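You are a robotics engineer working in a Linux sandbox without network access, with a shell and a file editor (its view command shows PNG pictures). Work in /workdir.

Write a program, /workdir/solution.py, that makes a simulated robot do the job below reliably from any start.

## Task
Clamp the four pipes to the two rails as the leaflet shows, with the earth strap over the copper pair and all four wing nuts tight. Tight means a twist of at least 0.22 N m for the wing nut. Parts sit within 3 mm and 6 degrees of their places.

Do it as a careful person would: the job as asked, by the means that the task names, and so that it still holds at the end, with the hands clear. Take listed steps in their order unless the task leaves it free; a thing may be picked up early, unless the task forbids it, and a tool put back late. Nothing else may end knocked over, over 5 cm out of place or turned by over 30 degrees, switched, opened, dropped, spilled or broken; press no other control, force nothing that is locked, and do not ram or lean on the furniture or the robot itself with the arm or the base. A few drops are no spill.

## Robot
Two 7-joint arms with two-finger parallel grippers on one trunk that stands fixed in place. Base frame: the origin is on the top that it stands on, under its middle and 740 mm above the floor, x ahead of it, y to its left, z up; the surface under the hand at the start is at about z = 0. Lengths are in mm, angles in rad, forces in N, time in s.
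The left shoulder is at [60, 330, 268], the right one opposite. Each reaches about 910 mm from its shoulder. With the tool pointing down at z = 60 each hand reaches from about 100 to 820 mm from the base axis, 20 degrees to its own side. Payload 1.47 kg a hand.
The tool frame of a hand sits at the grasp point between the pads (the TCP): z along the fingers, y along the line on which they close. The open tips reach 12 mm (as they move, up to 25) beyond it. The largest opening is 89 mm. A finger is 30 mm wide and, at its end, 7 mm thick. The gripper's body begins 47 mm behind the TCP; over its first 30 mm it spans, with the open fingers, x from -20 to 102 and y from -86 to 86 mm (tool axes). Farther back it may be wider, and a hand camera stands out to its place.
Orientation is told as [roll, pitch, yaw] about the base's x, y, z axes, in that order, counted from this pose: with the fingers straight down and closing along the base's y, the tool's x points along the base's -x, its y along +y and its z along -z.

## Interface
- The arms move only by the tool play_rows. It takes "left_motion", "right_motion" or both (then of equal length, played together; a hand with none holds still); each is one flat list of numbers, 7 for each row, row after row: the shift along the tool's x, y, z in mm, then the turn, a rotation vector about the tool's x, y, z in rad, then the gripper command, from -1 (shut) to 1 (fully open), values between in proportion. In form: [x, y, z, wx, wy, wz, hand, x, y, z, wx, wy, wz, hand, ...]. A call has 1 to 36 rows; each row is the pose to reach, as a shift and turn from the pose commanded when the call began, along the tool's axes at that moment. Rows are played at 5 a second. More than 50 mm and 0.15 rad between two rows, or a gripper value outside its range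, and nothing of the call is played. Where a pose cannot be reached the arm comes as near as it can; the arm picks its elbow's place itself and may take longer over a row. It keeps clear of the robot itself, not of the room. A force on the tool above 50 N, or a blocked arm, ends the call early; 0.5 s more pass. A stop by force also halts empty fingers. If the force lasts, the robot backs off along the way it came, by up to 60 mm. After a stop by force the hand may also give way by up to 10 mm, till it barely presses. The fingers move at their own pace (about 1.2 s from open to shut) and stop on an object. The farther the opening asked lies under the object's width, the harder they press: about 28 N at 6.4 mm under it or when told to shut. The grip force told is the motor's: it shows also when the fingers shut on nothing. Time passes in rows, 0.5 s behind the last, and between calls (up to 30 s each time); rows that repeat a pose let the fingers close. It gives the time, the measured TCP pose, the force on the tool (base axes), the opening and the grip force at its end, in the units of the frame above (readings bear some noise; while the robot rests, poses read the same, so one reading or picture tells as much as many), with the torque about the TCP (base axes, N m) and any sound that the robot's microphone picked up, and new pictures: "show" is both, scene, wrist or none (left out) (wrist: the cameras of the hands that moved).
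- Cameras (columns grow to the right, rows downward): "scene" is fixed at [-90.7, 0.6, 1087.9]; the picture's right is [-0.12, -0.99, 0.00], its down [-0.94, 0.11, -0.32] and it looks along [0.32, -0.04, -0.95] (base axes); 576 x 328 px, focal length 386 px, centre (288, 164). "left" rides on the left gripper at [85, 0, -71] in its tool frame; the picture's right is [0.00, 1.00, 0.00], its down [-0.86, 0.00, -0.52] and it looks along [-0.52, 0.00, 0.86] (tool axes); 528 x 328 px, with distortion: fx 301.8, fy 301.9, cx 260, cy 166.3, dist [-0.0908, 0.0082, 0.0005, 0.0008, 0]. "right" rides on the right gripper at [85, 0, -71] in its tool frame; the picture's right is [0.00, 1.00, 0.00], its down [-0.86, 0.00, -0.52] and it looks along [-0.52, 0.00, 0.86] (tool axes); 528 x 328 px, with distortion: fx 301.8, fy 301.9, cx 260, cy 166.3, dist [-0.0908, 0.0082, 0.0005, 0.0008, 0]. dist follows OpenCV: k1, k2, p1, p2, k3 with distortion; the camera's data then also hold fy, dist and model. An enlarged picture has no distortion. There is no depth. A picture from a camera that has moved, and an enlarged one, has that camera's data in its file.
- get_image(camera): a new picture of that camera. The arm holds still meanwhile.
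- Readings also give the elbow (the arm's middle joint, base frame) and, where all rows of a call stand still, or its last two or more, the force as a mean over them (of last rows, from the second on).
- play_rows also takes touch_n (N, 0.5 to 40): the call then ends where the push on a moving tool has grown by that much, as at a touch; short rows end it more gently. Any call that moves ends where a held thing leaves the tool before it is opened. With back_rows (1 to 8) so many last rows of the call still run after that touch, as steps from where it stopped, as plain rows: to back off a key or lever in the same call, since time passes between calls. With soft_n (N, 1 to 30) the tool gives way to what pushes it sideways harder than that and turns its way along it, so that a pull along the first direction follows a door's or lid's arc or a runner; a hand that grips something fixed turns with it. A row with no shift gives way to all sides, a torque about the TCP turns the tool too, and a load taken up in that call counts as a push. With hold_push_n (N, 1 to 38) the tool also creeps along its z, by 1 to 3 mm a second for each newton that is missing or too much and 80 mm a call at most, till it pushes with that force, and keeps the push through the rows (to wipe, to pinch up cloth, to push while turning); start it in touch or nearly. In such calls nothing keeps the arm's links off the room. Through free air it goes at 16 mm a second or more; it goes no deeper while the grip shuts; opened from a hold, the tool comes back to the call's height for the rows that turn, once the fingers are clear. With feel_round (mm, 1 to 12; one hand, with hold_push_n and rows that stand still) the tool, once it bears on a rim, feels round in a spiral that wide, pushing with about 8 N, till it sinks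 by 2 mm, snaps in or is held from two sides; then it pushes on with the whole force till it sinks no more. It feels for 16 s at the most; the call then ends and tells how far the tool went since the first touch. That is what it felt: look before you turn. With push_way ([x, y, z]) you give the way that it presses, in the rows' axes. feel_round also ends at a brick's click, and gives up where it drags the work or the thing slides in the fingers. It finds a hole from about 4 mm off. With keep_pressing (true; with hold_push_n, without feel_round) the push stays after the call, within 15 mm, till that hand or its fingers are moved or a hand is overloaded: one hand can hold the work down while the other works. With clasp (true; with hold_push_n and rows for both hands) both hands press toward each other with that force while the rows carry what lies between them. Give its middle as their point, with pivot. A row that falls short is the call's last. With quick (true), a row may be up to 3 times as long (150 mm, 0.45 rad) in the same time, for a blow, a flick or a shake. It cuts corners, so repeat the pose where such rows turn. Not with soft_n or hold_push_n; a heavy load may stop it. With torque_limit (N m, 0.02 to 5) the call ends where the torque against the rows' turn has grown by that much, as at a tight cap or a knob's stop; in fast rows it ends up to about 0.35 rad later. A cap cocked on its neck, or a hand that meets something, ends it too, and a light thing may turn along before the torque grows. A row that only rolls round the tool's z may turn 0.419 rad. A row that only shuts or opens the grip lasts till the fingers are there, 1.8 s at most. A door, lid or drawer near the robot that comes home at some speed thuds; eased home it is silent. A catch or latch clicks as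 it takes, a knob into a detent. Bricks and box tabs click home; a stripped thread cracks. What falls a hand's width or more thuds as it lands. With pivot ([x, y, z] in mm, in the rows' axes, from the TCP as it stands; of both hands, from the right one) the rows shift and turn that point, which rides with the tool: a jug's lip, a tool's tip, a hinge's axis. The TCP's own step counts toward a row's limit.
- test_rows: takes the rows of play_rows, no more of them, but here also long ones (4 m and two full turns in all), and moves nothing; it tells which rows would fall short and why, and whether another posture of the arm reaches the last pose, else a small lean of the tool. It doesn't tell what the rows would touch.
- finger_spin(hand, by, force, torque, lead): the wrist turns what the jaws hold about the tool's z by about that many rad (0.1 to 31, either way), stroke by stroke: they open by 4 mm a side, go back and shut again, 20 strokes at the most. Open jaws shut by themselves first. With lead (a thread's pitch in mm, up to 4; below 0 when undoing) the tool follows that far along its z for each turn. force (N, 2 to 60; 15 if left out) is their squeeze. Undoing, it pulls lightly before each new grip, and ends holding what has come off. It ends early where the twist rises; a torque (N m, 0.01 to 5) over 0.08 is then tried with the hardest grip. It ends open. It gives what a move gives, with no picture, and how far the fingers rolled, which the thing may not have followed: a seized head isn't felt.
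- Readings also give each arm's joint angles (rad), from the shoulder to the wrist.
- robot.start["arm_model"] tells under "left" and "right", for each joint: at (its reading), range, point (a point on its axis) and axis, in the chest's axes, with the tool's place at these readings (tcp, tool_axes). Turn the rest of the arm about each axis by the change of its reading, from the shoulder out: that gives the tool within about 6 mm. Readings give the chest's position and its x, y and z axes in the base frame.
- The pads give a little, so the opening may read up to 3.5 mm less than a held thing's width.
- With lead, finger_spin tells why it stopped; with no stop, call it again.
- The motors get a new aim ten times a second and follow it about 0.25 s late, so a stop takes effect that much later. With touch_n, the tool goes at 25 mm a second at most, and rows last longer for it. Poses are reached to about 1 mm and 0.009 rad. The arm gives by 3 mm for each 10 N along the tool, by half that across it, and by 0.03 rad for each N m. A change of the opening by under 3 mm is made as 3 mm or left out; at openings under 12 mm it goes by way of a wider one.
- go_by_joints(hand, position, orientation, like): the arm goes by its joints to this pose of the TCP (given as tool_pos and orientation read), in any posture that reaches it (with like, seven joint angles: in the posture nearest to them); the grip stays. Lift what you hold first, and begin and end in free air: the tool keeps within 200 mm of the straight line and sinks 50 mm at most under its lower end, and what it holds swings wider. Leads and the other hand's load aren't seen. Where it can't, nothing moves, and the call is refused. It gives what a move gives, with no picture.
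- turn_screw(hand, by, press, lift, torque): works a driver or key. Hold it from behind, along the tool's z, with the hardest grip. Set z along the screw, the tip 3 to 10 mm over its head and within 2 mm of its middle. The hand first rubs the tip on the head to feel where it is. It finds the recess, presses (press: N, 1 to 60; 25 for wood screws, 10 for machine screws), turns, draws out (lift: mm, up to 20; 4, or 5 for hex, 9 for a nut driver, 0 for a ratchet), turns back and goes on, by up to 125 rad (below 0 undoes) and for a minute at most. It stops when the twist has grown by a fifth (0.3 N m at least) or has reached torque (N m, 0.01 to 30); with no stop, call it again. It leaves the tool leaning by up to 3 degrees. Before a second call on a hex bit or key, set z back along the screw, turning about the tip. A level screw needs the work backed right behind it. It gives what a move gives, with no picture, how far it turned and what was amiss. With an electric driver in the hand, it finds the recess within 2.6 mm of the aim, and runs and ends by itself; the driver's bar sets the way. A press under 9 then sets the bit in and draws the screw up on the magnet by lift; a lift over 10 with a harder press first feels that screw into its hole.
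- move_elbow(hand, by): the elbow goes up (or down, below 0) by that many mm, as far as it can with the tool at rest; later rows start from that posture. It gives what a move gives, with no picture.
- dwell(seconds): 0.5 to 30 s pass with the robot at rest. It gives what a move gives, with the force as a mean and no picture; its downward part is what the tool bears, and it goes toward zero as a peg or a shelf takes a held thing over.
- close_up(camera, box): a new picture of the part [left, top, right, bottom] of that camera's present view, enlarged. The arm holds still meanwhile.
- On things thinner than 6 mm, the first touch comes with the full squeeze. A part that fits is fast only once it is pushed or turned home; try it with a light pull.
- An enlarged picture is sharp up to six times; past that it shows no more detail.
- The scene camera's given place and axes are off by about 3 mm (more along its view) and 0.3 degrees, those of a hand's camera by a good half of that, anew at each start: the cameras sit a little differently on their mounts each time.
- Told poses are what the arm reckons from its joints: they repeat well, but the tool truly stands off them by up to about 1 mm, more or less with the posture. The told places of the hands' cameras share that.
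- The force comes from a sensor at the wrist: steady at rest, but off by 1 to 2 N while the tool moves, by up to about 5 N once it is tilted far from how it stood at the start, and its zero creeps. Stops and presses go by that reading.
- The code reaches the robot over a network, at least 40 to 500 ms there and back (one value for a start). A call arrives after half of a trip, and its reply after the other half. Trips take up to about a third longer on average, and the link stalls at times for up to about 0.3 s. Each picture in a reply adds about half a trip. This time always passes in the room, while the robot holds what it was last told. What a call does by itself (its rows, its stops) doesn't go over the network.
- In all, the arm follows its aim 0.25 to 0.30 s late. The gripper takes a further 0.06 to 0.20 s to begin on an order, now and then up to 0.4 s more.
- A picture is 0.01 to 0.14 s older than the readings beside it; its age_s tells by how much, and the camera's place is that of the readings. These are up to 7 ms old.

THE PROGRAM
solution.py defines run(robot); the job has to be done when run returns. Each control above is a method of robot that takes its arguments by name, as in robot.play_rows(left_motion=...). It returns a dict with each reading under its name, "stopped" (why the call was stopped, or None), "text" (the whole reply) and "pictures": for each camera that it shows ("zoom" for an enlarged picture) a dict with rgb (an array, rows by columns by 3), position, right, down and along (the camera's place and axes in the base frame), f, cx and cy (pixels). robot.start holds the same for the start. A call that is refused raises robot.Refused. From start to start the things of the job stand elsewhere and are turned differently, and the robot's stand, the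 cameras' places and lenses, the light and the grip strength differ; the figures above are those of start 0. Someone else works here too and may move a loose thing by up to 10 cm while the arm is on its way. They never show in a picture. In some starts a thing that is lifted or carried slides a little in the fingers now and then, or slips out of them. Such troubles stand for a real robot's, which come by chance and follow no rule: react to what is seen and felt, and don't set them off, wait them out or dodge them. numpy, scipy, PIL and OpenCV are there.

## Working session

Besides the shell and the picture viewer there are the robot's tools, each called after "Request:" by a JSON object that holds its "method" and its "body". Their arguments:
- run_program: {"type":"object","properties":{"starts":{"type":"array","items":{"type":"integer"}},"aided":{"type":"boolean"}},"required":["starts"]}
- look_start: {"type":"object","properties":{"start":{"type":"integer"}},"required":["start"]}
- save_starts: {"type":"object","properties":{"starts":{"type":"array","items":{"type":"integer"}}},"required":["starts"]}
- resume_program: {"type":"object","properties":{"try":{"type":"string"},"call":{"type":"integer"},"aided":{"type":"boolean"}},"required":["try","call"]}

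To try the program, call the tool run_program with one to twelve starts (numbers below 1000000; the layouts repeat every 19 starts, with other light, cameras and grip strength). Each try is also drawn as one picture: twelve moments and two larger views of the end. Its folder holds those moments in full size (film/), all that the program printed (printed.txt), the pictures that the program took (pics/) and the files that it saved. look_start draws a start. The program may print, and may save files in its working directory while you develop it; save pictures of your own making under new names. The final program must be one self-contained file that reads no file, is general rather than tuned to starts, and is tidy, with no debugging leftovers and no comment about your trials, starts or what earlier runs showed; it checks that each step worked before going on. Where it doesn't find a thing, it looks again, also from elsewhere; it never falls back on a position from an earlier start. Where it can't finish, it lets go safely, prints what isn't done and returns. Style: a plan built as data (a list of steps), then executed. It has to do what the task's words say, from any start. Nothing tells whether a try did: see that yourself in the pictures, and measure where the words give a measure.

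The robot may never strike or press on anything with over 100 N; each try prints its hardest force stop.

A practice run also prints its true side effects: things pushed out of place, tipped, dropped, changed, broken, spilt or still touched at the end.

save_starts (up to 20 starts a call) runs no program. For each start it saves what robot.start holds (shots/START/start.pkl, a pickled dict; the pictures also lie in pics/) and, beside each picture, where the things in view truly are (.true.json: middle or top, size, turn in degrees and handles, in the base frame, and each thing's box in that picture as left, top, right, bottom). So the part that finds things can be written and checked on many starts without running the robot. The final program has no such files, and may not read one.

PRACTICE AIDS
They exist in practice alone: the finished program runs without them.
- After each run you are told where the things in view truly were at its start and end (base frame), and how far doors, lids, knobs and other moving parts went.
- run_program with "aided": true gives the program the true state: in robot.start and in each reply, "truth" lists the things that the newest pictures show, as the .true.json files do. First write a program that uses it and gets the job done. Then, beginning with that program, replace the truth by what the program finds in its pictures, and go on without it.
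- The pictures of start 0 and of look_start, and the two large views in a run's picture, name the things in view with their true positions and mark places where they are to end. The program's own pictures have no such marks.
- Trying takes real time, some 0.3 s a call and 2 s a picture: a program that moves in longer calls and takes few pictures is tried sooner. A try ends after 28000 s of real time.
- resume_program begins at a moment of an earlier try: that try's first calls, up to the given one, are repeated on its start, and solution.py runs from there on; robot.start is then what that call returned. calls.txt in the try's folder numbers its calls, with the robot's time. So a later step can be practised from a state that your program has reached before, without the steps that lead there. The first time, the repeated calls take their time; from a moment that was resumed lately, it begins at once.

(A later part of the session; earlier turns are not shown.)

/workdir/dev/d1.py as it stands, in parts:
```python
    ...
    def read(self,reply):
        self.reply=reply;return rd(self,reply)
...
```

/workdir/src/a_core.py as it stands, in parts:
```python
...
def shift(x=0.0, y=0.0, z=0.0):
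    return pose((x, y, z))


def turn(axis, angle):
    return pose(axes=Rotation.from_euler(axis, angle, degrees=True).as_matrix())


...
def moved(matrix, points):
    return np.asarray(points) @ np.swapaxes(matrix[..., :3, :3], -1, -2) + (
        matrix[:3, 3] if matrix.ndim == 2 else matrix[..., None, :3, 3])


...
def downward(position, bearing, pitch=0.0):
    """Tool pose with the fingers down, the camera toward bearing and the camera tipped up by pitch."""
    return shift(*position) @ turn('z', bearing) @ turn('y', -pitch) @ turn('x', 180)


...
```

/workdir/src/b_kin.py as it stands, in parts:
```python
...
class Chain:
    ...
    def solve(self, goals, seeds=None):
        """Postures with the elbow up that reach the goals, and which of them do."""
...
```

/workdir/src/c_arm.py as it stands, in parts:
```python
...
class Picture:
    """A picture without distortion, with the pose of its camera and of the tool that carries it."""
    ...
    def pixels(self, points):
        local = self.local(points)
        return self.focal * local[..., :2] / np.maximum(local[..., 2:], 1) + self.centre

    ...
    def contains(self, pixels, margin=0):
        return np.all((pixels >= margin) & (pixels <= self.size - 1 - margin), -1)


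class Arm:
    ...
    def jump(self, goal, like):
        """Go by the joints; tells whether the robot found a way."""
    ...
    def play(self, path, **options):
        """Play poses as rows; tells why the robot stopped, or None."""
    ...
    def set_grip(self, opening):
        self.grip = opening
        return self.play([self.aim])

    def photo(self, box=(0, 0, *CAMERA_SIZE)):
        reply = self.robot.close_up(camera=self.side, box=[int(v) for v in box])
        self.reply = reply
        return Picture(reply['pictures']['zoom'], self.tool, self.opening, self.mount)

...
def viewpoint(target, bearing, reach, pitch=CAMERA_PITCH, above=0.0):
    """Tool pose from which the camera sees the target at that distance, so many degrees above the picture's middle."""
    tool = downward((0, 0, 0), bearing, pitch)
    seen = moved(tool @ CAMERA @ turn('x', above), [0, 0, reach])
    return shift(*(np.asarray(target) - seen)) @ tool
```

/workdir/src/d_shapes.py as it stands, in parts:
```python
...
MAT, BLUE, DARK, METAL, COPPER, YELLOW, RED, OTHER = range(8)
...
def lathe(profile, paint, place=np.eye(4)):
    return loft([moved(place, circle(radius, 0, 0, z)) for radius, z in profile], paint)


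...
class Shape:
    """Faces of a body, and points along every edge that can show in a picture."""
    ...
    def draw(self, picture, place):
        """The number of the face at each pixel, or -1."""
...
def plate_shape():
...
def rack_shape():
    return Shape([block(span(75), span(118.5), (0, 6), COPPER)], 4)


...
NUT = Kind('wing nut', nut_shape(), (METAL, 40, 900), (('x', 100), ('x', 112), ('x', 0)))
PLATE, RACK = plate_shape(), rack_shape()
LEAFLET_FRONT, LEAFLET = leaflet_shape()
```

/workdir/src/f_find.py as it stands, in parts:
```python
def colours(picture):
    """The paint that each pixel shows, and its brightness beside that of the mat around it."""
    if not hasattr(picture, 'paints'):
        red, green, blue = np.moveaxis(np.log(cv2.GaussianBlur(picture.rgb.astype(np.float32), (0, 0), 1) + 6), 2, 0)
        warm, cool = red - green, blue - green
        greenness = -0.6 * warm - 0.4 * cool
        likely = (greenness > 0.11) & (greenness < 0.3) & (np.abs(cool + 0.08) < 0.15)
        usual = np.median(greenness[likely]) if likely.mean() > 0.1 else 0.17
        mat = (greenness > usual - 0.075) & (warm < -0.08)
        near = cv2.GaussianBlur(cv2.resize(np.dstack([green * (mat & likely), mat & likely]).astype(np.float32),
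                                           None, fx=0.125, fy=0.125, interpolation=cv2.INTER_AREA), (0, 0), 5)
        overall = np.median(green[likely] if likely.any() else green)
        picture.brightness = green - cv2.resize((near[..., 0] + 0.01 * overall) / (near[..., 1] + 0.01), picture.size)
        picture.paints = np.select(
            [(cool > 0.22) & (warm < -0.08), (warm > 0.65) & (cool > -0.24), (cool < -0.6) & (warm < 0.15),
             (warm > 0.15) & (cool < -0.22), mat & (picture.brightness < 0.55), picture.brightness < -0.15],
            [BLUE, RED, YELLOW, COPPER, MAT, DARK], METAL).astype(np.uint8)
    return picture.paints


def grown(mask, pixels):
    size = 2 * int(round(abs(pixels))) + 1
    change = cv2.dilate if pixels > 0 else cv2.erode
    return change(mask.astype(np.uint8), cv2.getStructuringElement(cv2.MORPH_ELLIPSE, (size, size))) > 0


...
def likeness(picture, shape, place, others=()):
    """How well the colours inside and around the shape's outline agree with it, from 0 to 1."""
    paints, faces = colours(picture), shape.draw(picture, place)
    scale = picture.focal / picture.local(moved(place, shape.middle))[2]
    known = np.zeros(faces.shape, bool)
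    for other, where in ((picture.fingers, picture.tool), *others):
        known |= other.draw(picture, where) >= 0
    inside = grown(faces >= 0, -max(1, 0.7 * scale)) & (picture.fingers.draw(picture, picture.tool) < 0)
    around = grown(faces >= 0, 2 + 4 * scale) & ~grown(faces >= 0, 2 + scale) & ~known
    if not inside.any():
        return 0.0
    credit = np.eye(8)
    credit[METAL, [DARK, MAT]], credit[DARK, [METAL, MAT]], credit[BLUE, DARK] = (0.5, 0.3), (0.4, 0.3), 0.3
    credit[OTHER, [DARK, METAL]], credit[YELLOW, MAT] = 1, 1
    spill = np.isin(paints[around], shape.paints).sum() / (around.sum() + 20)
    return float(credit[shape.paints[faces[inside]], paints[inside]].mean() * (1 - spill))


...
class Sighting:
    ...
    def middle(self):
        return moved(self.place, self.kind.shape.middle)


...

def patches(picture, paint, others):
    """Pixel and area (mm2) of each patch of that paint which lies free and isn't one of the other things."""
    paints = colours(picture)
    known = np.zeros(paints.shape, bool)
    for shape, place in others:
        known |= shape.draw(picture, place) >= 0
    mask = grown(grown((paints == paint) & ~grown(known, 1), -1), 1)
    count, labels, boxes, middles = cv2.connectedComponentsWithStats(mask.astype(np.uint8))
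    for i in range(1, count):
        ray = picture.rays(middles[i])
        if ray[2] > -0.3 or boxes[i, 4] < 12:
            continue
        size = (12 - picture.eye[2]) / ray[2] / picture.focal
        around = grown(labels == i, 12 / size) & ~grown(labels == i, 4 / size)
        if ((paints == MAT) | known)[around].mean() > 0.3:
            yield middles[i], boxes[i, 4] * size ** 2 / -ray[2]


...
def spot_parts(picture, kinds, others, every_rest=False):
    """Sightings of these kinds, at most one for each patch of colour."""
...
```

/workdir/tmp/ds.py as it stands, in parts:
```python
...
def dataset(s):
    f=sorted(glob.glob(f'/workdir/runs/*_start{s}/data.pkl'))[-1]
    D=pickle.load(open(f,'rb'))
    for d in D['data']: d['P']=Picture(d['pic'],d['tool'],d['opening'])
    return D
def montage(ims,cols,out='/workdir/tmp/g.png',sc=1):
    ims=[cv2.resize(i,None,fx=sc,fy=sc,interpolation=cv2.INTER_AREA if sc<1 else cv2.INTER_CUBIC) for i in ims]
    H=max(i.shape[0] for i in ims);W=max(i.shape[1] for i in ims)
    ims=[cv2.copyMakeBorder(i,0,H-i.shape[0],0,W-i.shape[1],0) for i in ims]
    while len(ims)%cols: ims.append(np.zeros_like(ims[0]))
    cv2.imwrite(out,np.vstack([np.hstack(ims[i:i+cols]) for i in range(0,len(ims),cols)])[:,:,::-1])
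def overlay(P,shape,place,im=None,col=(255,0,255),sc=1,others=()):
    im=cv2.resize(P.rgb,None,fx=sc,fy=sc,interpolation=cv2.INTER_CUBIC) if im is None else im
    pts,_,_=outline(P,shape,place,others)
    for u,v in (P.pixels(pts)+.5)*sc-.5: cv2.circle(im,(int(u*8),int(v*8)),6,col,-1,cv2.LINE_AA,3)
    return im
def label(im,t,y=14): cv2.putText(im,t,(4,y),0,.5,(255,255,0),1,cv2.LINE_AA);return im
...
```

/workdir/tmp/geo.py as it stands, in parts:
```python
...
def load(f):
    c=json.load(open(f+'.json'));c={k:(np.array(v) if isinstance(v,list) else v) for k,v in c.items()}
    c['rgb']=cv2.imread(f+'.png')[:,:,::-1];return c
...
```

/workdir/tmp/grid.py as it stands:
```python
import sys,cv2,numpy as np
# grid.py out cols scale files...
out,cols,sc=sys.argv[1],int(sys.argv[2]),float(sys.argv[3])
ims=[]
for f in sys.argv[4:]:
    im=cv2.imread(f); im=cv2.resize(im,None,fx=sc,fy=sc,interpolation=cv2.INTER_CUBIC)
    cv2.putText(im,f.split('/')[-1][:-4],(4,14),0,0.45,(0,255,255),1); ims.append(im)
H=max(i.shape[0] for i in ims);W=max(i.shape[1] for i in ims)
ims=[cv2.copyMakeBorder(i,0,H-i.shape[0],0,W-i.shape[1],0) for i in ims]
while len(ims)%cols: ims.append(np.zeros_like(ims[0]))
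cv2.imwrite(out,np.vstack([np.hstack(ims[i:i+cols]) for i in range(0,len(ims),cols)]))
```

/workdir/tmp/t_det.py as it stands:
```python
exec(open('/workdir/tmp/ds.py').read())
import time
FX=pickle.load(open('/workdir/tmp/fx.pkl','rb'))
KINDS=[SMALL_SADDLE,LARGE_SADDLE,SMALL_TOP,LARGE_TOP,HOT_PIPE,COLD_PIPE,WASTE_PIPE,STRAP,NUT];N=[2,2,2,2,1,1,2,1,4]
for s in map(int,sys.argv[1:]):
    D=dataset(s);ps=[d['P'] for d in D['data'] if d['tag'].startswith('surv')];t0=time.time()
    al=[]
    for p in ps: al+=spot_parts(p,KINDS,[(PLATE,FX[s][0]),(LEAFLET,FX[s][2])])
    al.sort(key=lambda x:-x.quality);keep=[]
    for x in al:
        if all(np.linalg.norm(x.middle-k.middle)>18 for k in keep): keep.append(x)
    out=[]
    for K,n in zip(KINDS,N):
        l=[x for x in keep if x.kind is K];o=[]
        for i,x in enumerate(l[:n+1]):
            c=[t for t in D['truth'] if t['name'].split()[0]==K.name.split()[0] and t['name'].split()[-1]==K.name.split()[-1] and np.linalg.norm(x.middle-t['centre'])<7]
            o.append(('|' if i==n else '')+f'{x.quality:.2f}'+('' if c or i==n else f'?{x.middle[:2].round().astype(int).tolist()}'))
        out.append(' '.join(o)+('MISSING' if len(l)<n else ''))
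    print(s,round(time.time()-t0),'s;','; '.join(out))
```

```bash
cd /workdir && cat > tmp/t_det2.py <<'E'
exec(open('/workdir/tmp/ds.py').read())
FX=pickle.load(open('/workdir/tmp/fx.pkl','rb'));ims=[]
def crop(p,x,pt,txt):
    im=overlay(p,x.kind.shape,x.place,sc=4) if x else cv2.resize(p.rgb,None,fx=4,fy=4)
    u,v=(p.pixels(np.array(pt,float))*4).astype(int);im=cv2.copyMakeBorder(im,130,130,130,130,0)
    return label(im[v:v+260,u:u+260].copy(),txt)
for s in (0,1,7,11):
    D=dataset(s);ps=[d['P'] for d in D['data'] if d['tag'].startswith('surv')];n=0
    for p in ps:
        for x in spot_parts(p,[NUT],[(PLATE,FX[s][0]),(LEAFLET,FX[s][2]),(RACK,FX[s][1])]):
            if x.quality>.5 and n<4 and not any(t['name']=='wing nut' and np.linalg.norm(x.middle-t['centre'])<7 for t in D['truth']): n+=1;ims.append(crop(p,x,x.middle,f'{s} {x.quality:.2f}'))
        if s==7 and p.contains(p.pixels(np.array([166,364,7.]))): ims.append(crop(p,None,(166,364,7),'7 missed'))
D=dataset(3)
for d in D['data']:
    p=d['P']
    if d['tag'].startswith('surv') and p.contains(p.pixels(np.array([340,340,20.]))): ims.append(cv2.resize(p.rgb,(260,162)))
montage(ims,7)
E
python3 tmp/t_det2.py
```

```text
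Traceback (most recent call last):
  File "/workdir/tmp/t_det2.py", line 11, in <module>
    if x.quality>.5 and n<4 and not any(t['name']=='wing nut' and np.linalg.norm(x.middle-t['centre'])<7 for t in D['truth']): n+=1;ims.append(crop(p,x,x.middle,f'{s} {x.quality:.2f}'))
                                                                                                                                               ~~~~^^^^^^^^^^^^^^^^^^^^^^^^^^^^^^^^^^^^^
  File "/workdir/tmp/t_det2.py", line 6, in crop
    return label(im[v:v+260,u:u+260].copy(),txt)
  File "<string>", line 20, in label
cv2.error: OpenCV(4.12.0) :-1: error: (-5:Bad argument) in function 'putText'
> Overload resolution failed:
>  - Layout of the output array img is incompatible with cv::Mat
>  - Expected Ptr<cv::UMat> for argument 'img'
```

View /workdir/tmp/g.png

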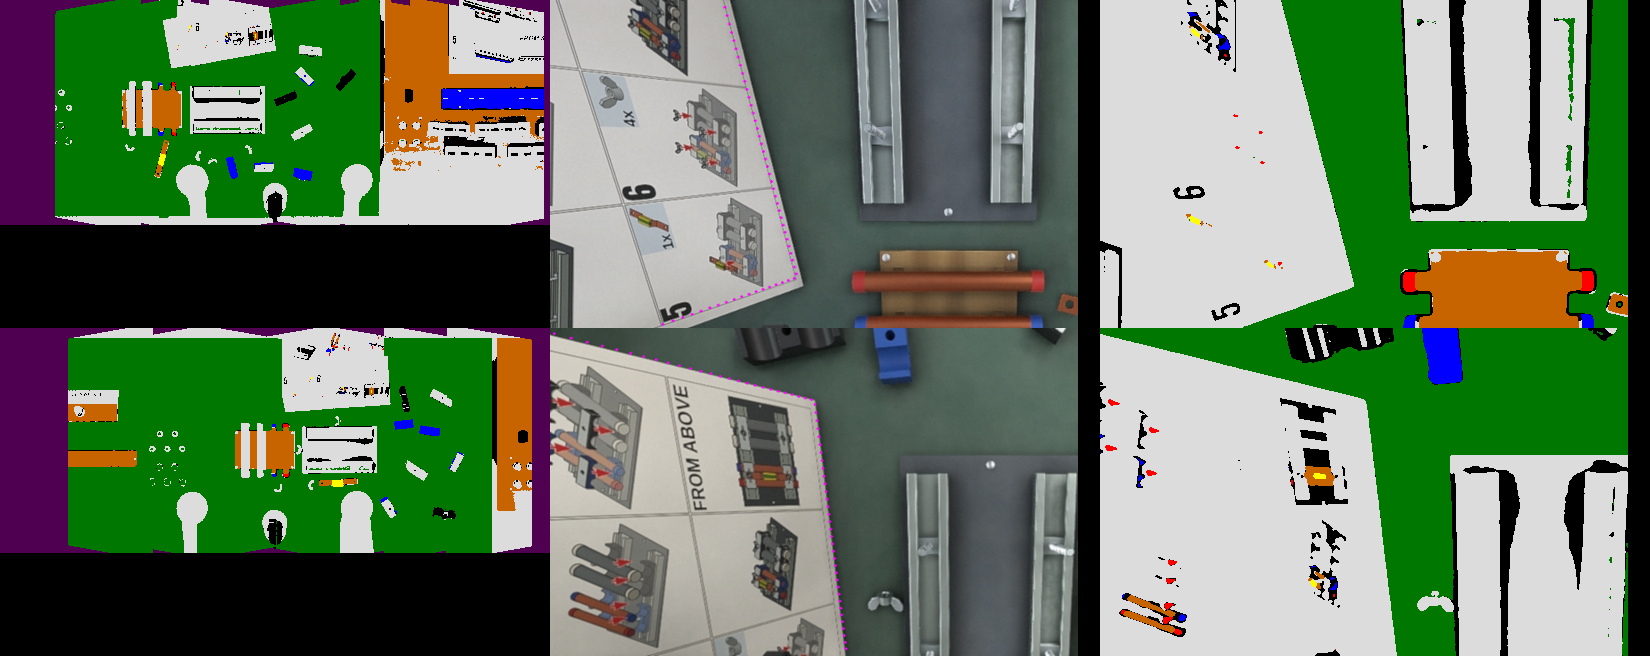

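```bash
cd /workdir && python3 - <<'E'
s=open('src/f_find.py').read()
s=s.replace("""    return float(credit[shape.paints[faces[inside]], paints[inside]].mean() * (1 - spill))""","""    framed = picture.contains(picture.pixels(moved(place, shape.points)), 2).mean()
    return float(credit[shape.paints[faces[inside]], paints[inside]].mean() * (1 - spill) * framed)""")
s=s.replace("""def patches(picture, paint, others):
    \"\"\"Pixel and area (mm2) of each patch of that paint which lies free and isn't one of the other things.\"\"\"
    paints = colours(picture)
    known = np.zeros(paints.shape, bool)
    for shape, place in others:
        known |= shape.draw(picture, place) >= 0
    mask = grown(grown((paints == paint) & ~grown(known, 1), -1), 1)
""","""def patches(picture, paint, others):
    \"\"\"Pixel and area (mm2) of each patch of that paint which lies free and isn't one of the other things.\"\"\"
    paints = colours(picture)
    known, mask = np.zeros(paints.shape, bool), paints == paint
    for shape, place in others:
        covered = shape.draw(picture, place) >= 0
        known |= covered
        if paint in shape.paints or (paint in (DARK, METAL) and shape is not RACK):
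            mask &= ~grown(covered, 1)
    mask = grown(grown(mask, -1), 1)
""")
open('src/f_find.py','w').write(s)
s=open('src/d_shapes.py').read()
s=s.replace("PLATE, RACK = plate_shape(), rack_shape()","""PLATE, RACK = plate_shape(), rack_shape()
COLUMN = Shape([lathe([(63, 0), (63, 10)], METAL), lathe([(50, 10), (50, 330)], METAL)], 100)
MAST = Shape([lathe([(47, 0), (47, 105)], METAL), lathe([(35, 105), (35, 700)], DARK, turn('y', -12))], 100)""")
open('src/d_shapes.py','w').write(s)
E
sed -i 's/\[(PLATE,FX\[s\]\[0\]),(LEAFLET,FX\[s\]\[2\])\]/[(PLATE,FX[s][0]),(LEAFLET,FX[s][2]),(RACK,FX[s][1]),(COLUMN,shift(60,330)),(COLUMN,shift(60,-330)),(MAST,shift())]/' tmp/t_det.py
(python3 tmp/t_det.py 0 1 2 3 4 5 6 > tmp/o1 & python3 tmp/t_det.py 7 8 9 10 11 12 > tmp/o2; wait; cat tmp/o1 tmp/o2); python3 tmp/t_det2.py
```

```text
0 14 s; 0.99 0.87; 0.83 0.65 |0.15; 0.89 0.87; 0.86 0.84 |0.16; 0.91; 0.97 |0.01; 0.98 0.97 |0.27; 0.90; 0.97 0.94 0.89 0.75 |0.50
1 12 s; 0.89 0.89 |0.10; 0.88 0.84 |0.21; 0.92 0.85 |0.43; 0.82 0.81 |0.51; 0.90; 0.94 |0.02; 0.98 0.98 |0.21; 0.83; 0.97 0.90 0.87 0.81 |0.54
2 12 s; 0.90 0.88 |0.14; 0.95 0.85 |0.19; 0.90 0.85 |0.30; 0.89 0.81 |0.57; 0.90; 0.95 |0.01; 0.98 0.97 |0.21; 0.88; 0.96 0.92 0.91 0.88?[212, 14] |0.54
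3 15 s; 0.92 0.83; 0.95 0.93 |0.32; 0.91 0.85 |0.43; 0.89 0.82 |0.41; 0.90; 0.95 |0.01; 0.97 0.23?[-91, -154] |0.22; 0.84; 0.90 0.89 0.83?[472, -126] 0.83 |0.55
4 12 s; 0.85 0.84 |0.20; 0.98 0.86 |0.20; 0.84 0.80 |0.21; 0.82 0.82 |0.18; 0.86; 0.95 |0.01; 0.98 0.98; 0.80; 0.94 0.90 0.88 0.88 |0.41
5 11 s; 0.96 0.91; 0.82 0.55 |0.22; 0.90 0.87 |0.27; 0.85 0.83 |0.17; 0.90; 0.96 |0.00; 0.97 0.97 |0.27; 0.68; 0.94 0.90 0.88 0.66 |0.34
6 11 s; 0.97 0.89; 0.73 0.67 |0.21; 0.92 0.84 |0.10; 0.81 0.77 |0.13; 0.94; 0.96 |0.00; 0.98 0.98 |0.31; 0.75; 0.91?[291, -98] 0.91 0.88 0.86 |0.33
7 18 s; 0.87 0.84; 0.83 0.64 |0.20; 0.92 0.85 |0.21; 0.91 0.74 |0.13; 0.91; 0.97 |0.02; 0.98 0.98 |0.16; 0.88; 0.94 0.94?[195, 184] 0.87 0.46?[73, 277] |0.37
8 13 s; 0.88 0.83; 0.79 0.72 |0.28; 0.84 0.83 |0.21; 0.87 0.85 |0.16; 0.73; 0.91 |0.00; 0.95 0.91 |0.04; 0.86; 0.86 0.84 0.75 0.74 |0.40
9 17 s; 0.90 0.89; 0.93 0.85 |0.28; 0.84 0.83 |0.22; 0.90 0.81 |0.15; 0.89; 0.95 |0.03; 0.99 0.95 |0.23; 0.81; 0.95 0.95 0.93 0.72 |0.58
10 15 s; 0.89 0.88; 0.89 0.89 |0.27; 0.90 0.81 |0.20; 0.83 0.82 |0.16; 0.86; 0.87 |0.02; 0.87 0.69 |0.27; 0.84; 0.93 0.86 0.78 0.76 |0.55
11 11 s; 0.91 0.89; 0.80 0.79 |0.16; 0.80 0.75; 0.91 0.83 |0.17; 0.91; 0.95 |0.00; 0.98 0.97; 0.87; 0.96 0.89 0.82 0.75 |0.36
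12 12 s; 0.97 0.85 |0.17; 0.93 0.88 |0.27; 0.91 0.85 |0.16; 0.84 0.79 |0.16; 0.78; 0.91 |0.07; 0.97 0.86 |0.25; 0.87; 0.94 0.94 0.92 0.79 |0.49
```

View /workdir/tmp/g.png

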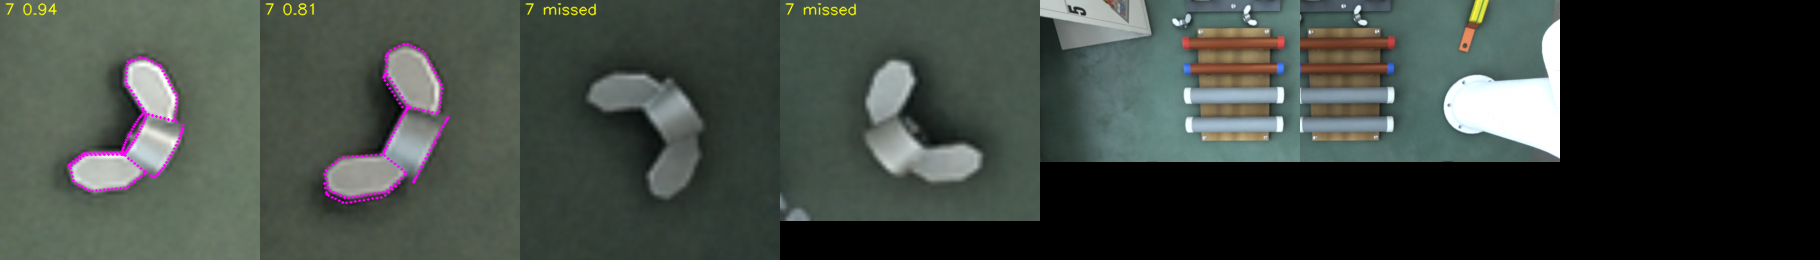

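```bash
cd /workdir && cat > tmp/t_det3.py <<'E'
exec(open('/workdir/tmp/ds.py').read())
FX=pickle.load(open('/workdir/tmp/fx.pkl','rb'));ims=[]
pal=np.array([(0,120,0),(0,0,255),(0,0,0),(220,220,220),(200,100,0),(255,255,0),(255,0,0),(0,0,0)],np.uint8)
s=7;D=dataset(s);ps=[d['P'] for d in D['data'] if d['tag'].startswith('surv')]
for i,p in enumerate(ps):
    l=[(x.middle[:2].round(),round(x.quality,2)) for x in spot_parts(p,[NUT],[(PLATE,FX[s][0]),(LEAFLET,FX[s][2]),(RACK,FX[s][1])]) if x.quality>.4]
    vis=[t['centre'][:2] for t in D['truth'] if t['name']=='wing nut' and p.contains(p.pixels(np.array(t['centre'])))]
    print(i,l,vis)
    if [166,364] in vis: ims+=[p.rgb,pal[colours(p)]]
D=dataset(3)
for d in D['data']:
    p=d['P']
    if d['tag'].startswith('surv') and p.contains(p.pixels(np.array([340,340,20.]))): ims+=[p.rgb,pal[colours(p)]];break
montage(ims,4,sc=.8)
E
python3 tmp/t_det3.py
```

```text
0 [(array([ 290., -114.]), np.float64(0.94))] [[290.0, -111.0], [129.0, 39.0]]
1 [(array([ 291., -114.]), np.float64(0.94))] [[290.0, -111.0]]
2 [] []
3 [] []
4 [] []
5 [] []
6 [] []
7 [] []
8 [] []
9 [] []
10 [] []
11 [(array([195., 184.]), np.float64(0.94))] [[129.0, 39.0]]
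12 [] []
13 [(array([195., 185.]), np.float64(0.81)), (array([166., 362.]), np.float64(0.87))] [[166.0, 364.0]]
14 [(array([167., 365.]), np.float64(0.87))] [[166.0, 364.0]]
15 [] []
16 [] []
17 [] []
```

View /workdir/tmp/g.png

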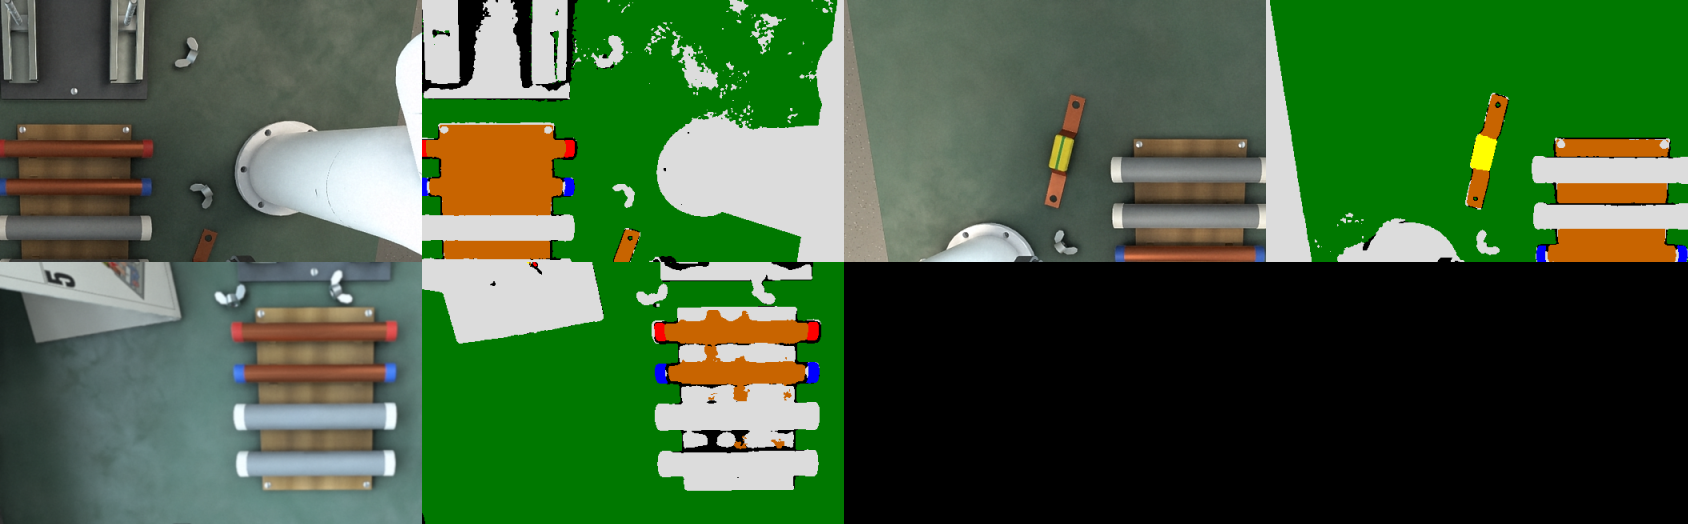

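```bash
cd /workdir && python3 - <<'E'
s=open('src/f_find.py').read()
i=s.index("        warm, cool = red - green");j=s.index("    return picture.paints")
s=s[:i]+'''        warm, cool = red - green, blue - green
        likely = (0.6 * warm + 0.4 * cool < -0.085) & (np.abs(warm + 0.22) < 0.15) & (np.abs(cool + 0.08) < 0.13)
        if likely.mean() > 0.05:
            warm, cool = warm - np.median(warm[likely]) - 0.21, cool - np.median(cool[likely]) - 0.08
        near = cv2.GaussianBlur(cv2.resize(np.dstack([green * likely, likely]).astype(np.float32), None,
                                           fx=0.125, fy=0.125, interpolation=cv2.INTER_AREA), (0, 0), 4)
        overall = np.median(green[likely] if likely.any() else green)
        picture.brightness = green - cv2.resize((near[..., 0] + 0.01 * overall) / (near[..., 1] + 0.01), picture.size)
        needed = np.interp(picture.brightness, (-0.45, -0.2, 0.2, 0.4, 0.6), (0.1, 0.075, 0.075, 0.11, 0.2))
        picture.paints = np.select(
            [(cool > 0.22) & (warm < -0.08), (warm > 0.65) & (cool > -0.24), (cool < -0.6) & (warm < 0.15),
             (warm > 0.08) & (cool < -0.2), -0.6 * warm - 0.4 * cool > needed, picture.brightness < -0.15],
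            [BLUE, RED, YELLOW, COPPER, MAT, DARK], METAL).astype(np.uint8)
'''+s[j:]
open('src/f_find.py','w').write(s)
E
(python3 tmp/t_det.py 0 1 2 3 4 5 6 > tmp/o1 & python3 tmp/t_det.py 7 8 9 10 11 12 > tmp/o2; wait; cat tmp/o1 tmp/o2); python3 tmp/t_det3.py >/dev/null
```

```text
0 13 s; 0.99 0.87; 0.82 0.64 |0.14; 0.90 0.87 |0.25; 0.86 0.85 |0.17; 0.91; 0.96 |0.01; 0.98 0.97 |0.28; 0.90; 0.96 0.94 0.88 0.72 |0.40
1 11 s; 0.89 0.88 |0.10; 0.90 0.86 |0.17; 0.91 0.85 |0.45; 0.85 0.80 |0.54; 0.91; 0.96 |0.02; 0.98 0.98 |0.23; 0.84; 0.97 0.87 0.86 0.80 |0.55
2 11 s; 0.89 0.88; 0.96 0.87 |0.17; 0.90 0.85; 0.90 0.82 |0.56; 0.90; 0.96 |0.01; 0.98 0.97 |0.28; 0.89; 0.95 0.92 0.90 0.87?[212, 14] |0.50
3 14 s; 0.92 0.83; 0.95 0.92 |0.18; 0.90 0.85 |0.23; 0.89 0.83 |0.16; 0.91; 0.96 |0.01; 0.98 0.96 |0.21; 0.93; 0.90 0.90 0.83 0.83?[472, -126] |0.54
4 10 s; 0.85 0.84 |0.07; 0.98 0.88 |0.20; 0.85 0.82 |0.21; 0.83 0.82 |0.17; 0.87; 0.97 |0.01; 0.98 0.98; 0.88; 0.94 0.89 0.87 0.87 |0.41
5 11 s; 0.96 0.92 |0.00; 0.84 0.57 |0.21; 0.91 0.88; 0.85 0.83 |0.22; 0.88; 0.95 |0.02; 0.98 0.97 |0.30; 0.65; 0.94 0.89 0.88 0.64 |0.62
6 10 s; 0.97 0.89; 0.73 0.66 |0.20; 0.92 0.84 |0.10; 0.84 0.78; 0.94; 0.96 |0.00; 0.98 0.98 |0.29; 0.75; 0.91?[291, -98] 0.90 0.87 0.85 |0.38
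7 12 s; 0.89 0.86 |0.06; 0.83 0.65 |0.21; 0.94 0.86 |0.21; 0.90 0.83 |0.17; 0.89; 0.96 |0.01; 0.98 0.98 |0.22; 0.88; 0.94 0.92?[195, 184] 0.89 0.88 |0.37
8 12 s; 0.89 0.84; 0.79 0.73 |0.29; 0.85 0.83 |0.14; 0.85 0.84 |0.17; 0.72; 0.90 |0.02; 0.88 0.87 |0.28; 0.85; 0.85 0.81 0.71 0.70 |0.35
9 11 s; 0.91 0.89 |0.05; 0.94 0.88 |0.26; 0.85 0.83 |0.15; 0.90 0.82 |0.15; 0.87; 0.95 |0.03; 0.99 0.95 |0.17; 0.82; 0.95 0.95 0.93 0.84 |0.35
10 13 s; 0.90 0.88 |0.00; 0.91 0.90 |0.27; 0.89 0.81 |0.20; 0.84 0.84 |0.22; 0.86; 0.87 |0.02; 0.87 0.71 |0.33; 0.80; 0.92 0.85 0.76 0.75 |0.41
11 10 s; 0.91 0.90; 0.83 0.81 |0.16; 0.81 0.76; 0.91 0.84 |0.16; 0.92; 0.95 |0.00; 0.98 0.97; 0.86; 0.96 0.89 0.81 0.75 |0.37
12 10 s; 0.97 0.85 |0.18; 0.94 0.89 |0.20; 0.91 0.85 |0.14; 0.86 0.82 |0.17; 0.78; 0.91 |0.07; 0.98 0.91 |0.27; 0.88; 0.94 0.94 0.92 0.78 |0.52
```

View /workdir/tmp/g.png

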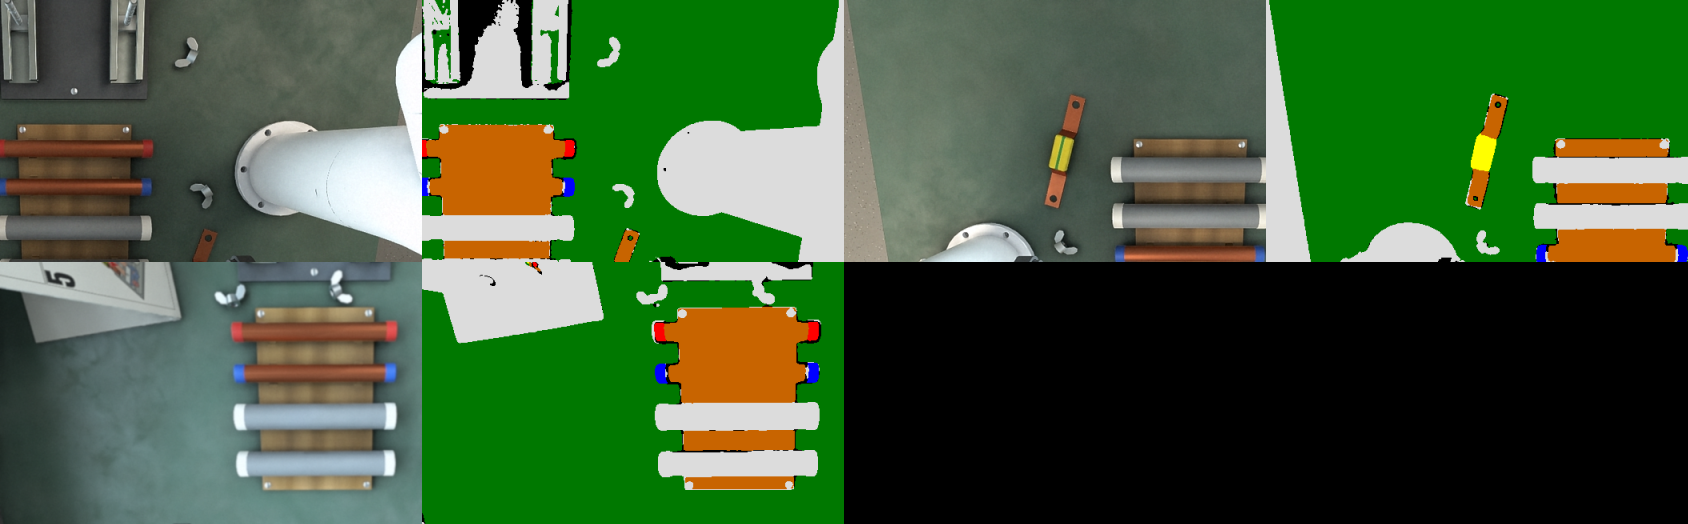

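```bash
cd /workdir
cat > dev/d2.py <<'E'
import pickle
def run(robot):
    L,R=Arm(robot,'left'),Arm(robot,'right');out=[]
    def go(a,g,seeds=None):
        for j5 in (0,1.3,-1.3):
            q,ok=a.chain.solve([g]);
            if not ok[0]:
                s=q.copy();s[0,1:]=[0,0,2,j5,1.2,0];q,ok=a.chain.solve([g],s)
            if ok[0] and a.jump(g,q[0]): return True
        print('fail',a.side)
    for a in (L,R):
        if a.aim[2,3]<340: a.go(shift(z=350-a.aim[2,3])@a.aim)
    go(L,viewpoint((380,-110,170),-90,400))
    for roll,ws in ((0,(30,89,47,4)),(90,(30,))):
        go(R,downward((380,-30,170),90,90)@turn('z',roll))
        for w in ws:
            R.set_grip(w);R.play([R.aim]*3)
            out.append((L.photo((100,0,420,200)),L.photo((40,0,480,273)),R.tool,R.opening))
    pickle.dump([(dict(a.__dict__),dict(b.__dict__),c,d) for a,b,c,d in out],open('hand.pkl','wb'))
E
cat src/a_core.py src/b_kin.py src/c_arm.py dev/d2.py > solution.py
```

```text
(no output)
```

Request:
{"method": "run_program", "body": {"starts": [13]}}

```text
start 13: the program ran to its end; ended at 25 s after 27 calls; force stops 0; side effects: none; picture: runs/023_start13/film.png
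truly, at the start (base frame, mm): small clamp saddle middle [54.0, 153.0, 11.0], turned 65.0 degrees; small clamp top middle [142.0, -212.0, 11.0], turned 126.0 degrees; hot copper pipe middle [340.0, 403.0, 17.0], turned -90.0 degrees; small clamp saddle middle [181.0, 208.0, 11.0], turned -59.0 degrees; small clamp top middle [400.0, -53.0, 11.0], turned 59.0 degrees; cold copper pipe middle [340.0, 453.0, 17.0], turned -90.0 degrees; large clamp saddle middle [239.0, 40.0, 14.0], turned 137.0 degrees; large clamp top middle [472.0, -258.0, 13.0], turned 116.0 degrees; waste pipe middle [340.0, 508.0, 22.0], turned -90.0 degrees; large clamp saddle middle [69.0, -106.0, 14.0], turned 92.0 degrees; large clamp top middle [359.0, -183.0, 13.0], turned -52.0 degrees; waste pipe middle [340.0, 569.0, 22.0], turned -90.0 degrees; earth strap middle [168.0, 447.0, 10.0], turned -112.0 degrees; wing nut middle [464.0, 316.0, 7.0], turned -40.0 degrees; wing nut middle [297.0, -71.0, 7.0], turned 72.0 degrees; wing nut middle [459.0, 33.0, 7.0], turned 141.0 degrees
truly, at the end (base frame, mm): small clamp saddle middle [54.0, 153.0, 11.0], turned 65.0 degrees; small clamp top middle [142.0, -212.0, 11.0], turned 126.0 degrees; hot copper pipe middle [340.0, 403.0, 17.0], turned -90.0 degrees; small clamp saddle middle [181.0, 208.0, 11.0], turned -59.0 degrees; small clamp top middle [400.0, -53.0, 11.0], turned 59.0 degrees; cold copper pipe middle [340.0, 453.0, 17.0], turned -90.0 degrees; large clamp saddle middle [239.0, 40.0, 14.0], turned 137.0 degrees; waste pipe middle [340.0, 508.0, 22.0], turned -90.0 degrees; large clamp saddle middle [69.0, -106.0, 14.0], turned 92.0 degrees; large clamp top middle [359.0, -183.0, 13.0], turned -52.0 degrees; waste pipe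 middle [340.0, 569.0, 22.0], turned -90.0 degrees; earth strap middle [168.0, 447.0, 10.0], turned -112.0 degrees; wing nut middle [176.0, 301.0, 7.0], turned -62.0 degrees; wing nut middle [464.0, 316.0, 7.0], turned -40.0 degrees; wing nut middle [297.0, -71.0, 7.0], turned 72.0 degrees; wing nut middle [459.0, 33.0, 7.0], turned 141.0 degrees
fail left
solution.py:278: UserWarning: Gimbal lock detected. Setting third angle to zero since it is not possible to uniquely determine all angles.
  go(R,downward((380,-30,170),90,90)@turn('z',roll))
```

```bash
cd /workdir && python3 tmp/grid.py tmp/g.png 4 0.7 $(ls runs/023_start13/pics/*zoom.png | sort); cat runs/023_start13/calls.txt | head -5
```

```text
1 1.3 s play_rows
2 2.4 s play_rows
3 5.8 s go_by_joints
4 7.5 s play_rows
5 8.8 s play_rows
```

View /workdir/tmp/g.png

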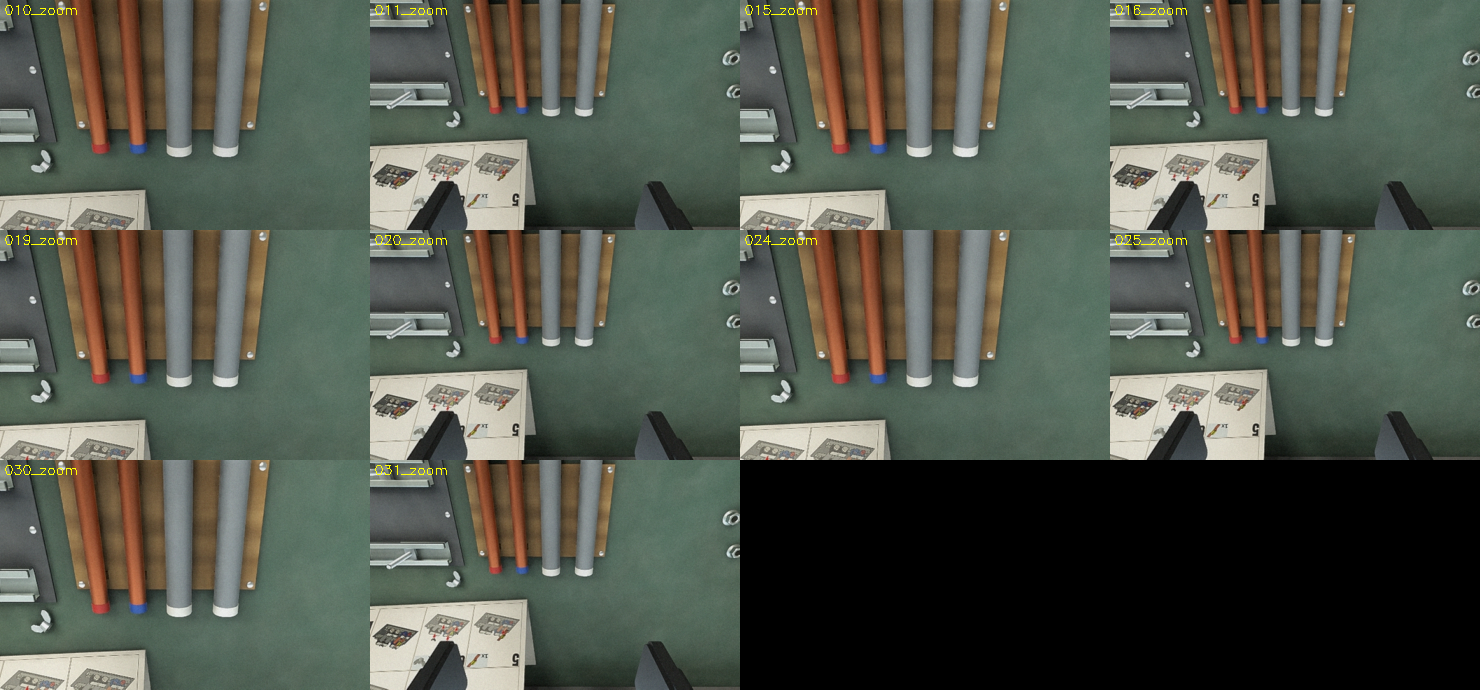

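```bash
cd /workdir && python3 - <<'E'
s=open('dev/d2.py').read()
s=s.replace("    go(L,viewpoint((380,-110,170),-90,400))","    go(R,downward((130,-700,380),-79))\n    go(L,viewpoint((380,-10,170),-90,340))")
s=s.replace("downward((380,-30,170),90,90)","downward((380,50,170),90,89.5)")
open('dev/d2.py','w').write(s)
E
cat src/a_core.py src/b_kin.py src/c_arm.py dev/d2.py > solution.py
```

```text
(no output)
```

Request:
{"method": "run_program", "body": {"starts": [15], "aided": true}}

```text
start 15: the program ran to its end; ended at 28 s after 26 calls; force stops 0; side effects: none; picture: runs/024_start15/film.png
truly, at the start (base frame, mm): small clamp saddle middle [172.0, -565.0, 11.0], turned -75.0 degrees; small clamp top middle [575.0, -762.0, 11.0], turned -63.0 degrees; hot copper pipe middle [340.0, -197.0, 17.0], turned -90.0 degrees; small clamp saddle middle [293.0, -674.0, 11.0], turned 134.0 degrees; small clamp top middle [456.0, -611.0, 11.0], turned -94.0 degrees; cold copper pipe middle [340.0, -147.0, 17.0], turned -90.0 degrees; large clamp saddle middle [53.0, -579.0, 14.0], turned 72.0 degrees; large clamp top middle [112.0, -740.0, 13.0], turned 100.0 degrees; waste pipe middle [340.0, -92.0, 22.0], turned -90.0 degrees; large clamp saddle middle [203.0, -727.0, 14.0], turned -104.0 degrees; large clamp top middle [393.0, -755.0, 13.0], turned 123.0 degrees; waste pipe middle [340.0, -31.0, 22.0], turned -90.0 degrees; wing nut middle [150.0, -381.0, 7.0], turned 9.0 degrees; wing nut middle [204.0, -295.0, 7.0], turned -124.0 degrees; wing nut middle [233.0, -389.0, 7.0], turned 22.0 degrees; wing nut middle [193.0, -450.0, 7.0], turned -154.0 degrees
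truly, at the end (base frame, mm): small clamp saddle middle [172.0, -565.0, 11.0], turned -75.0 degrees; small clamp top middle [575.0, -762.0, 11.0], turned -63.0 degrees; hot copper pipe middle [340.0, -197.0, 17.0], turned -90.0 degrees; small clamp saddle middle [293.0, -674.0, 11.0], turned 134.0 degrees; small clamp top middle [456.0, -611.0, 11.0], turned -94.0 degrees; cold copper pipe middle [340.0, -147.0, 17.0], turned -90.0 degrees; large clamp saddle middle [53.0, -579.0, 14.0], turned 72.0 degrees; large clamp top middle [112.0, -740.0, 13.0], turned 100.0 degrees; waste pipe middle [340.0, -92.0, 22.0], turned -90.0 degrees; large clamp saddle middle [203.0, -727.0, 14.0], turned -104.0 degrees; large clamp top middle [393.0, -755.0, 13.0], turned 123.0 degrees; waste pipe middle [340.0, -31.0, 22.0], turned -90.0 degrees; earth strap middle [114.0, -96.0, 10.0], turned 87.0 degrees; wing nut middle [150.0, -381.0, 7.0], turned 9.0 degrees; wing nut middle [204.0, -295.0, 7.0], turned -124.0 degrees; wing nut middle [233.0, -389.0, 7.0], turned 22.0 degrees
```

```bash
cd /workdir && cat > tmp/t_hand.py <<'E'
exec(open('/workdir/tmp/ds.py').read())
out=pickle.load(open(sorted(glob.glob('/workdir/runs/*/hand.pkl'))[-1],'rb'));ims=[]
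for i,(a,b,T,w) in enumerate(out):
    p=Picture.__new__(Picture);p.__dict__=b
    S=2.4;zs,ys=np.meshgrid(np.arange(-160,40,1/S),np.arange(-110,110,1/S))
    side=i==4
    pts=np.dstack([ys,0*ys+(-20 if T[2,1]<0 else 20),zs]) if side else np.dstack([0*ys+(-12 if T[2,0]<0 else 12),ys,zs])
    im=cv2.remap(p.rgb,p.pixels(moved(T,pts)).astype(np.float32),None,cv2.INTER_CUBIC);im=(255*(im/255)**.6).astype(np.uint8)
    for z in range(-160,40,20): im[::4,int((z+160)*S)]=(255,0,0) if z else (255,255,0)
    for y in range(-100,110,20): im[int((y+110)*S),::4]=(255,0,0) if y else (255,255,0)
    if i!=3: ims.append(label(im,f'w={w} {T[2,:3].round(1)}'))
montage(ims,4)
E
python3 tmp/t_hand.py
```

```text
(no output)
```

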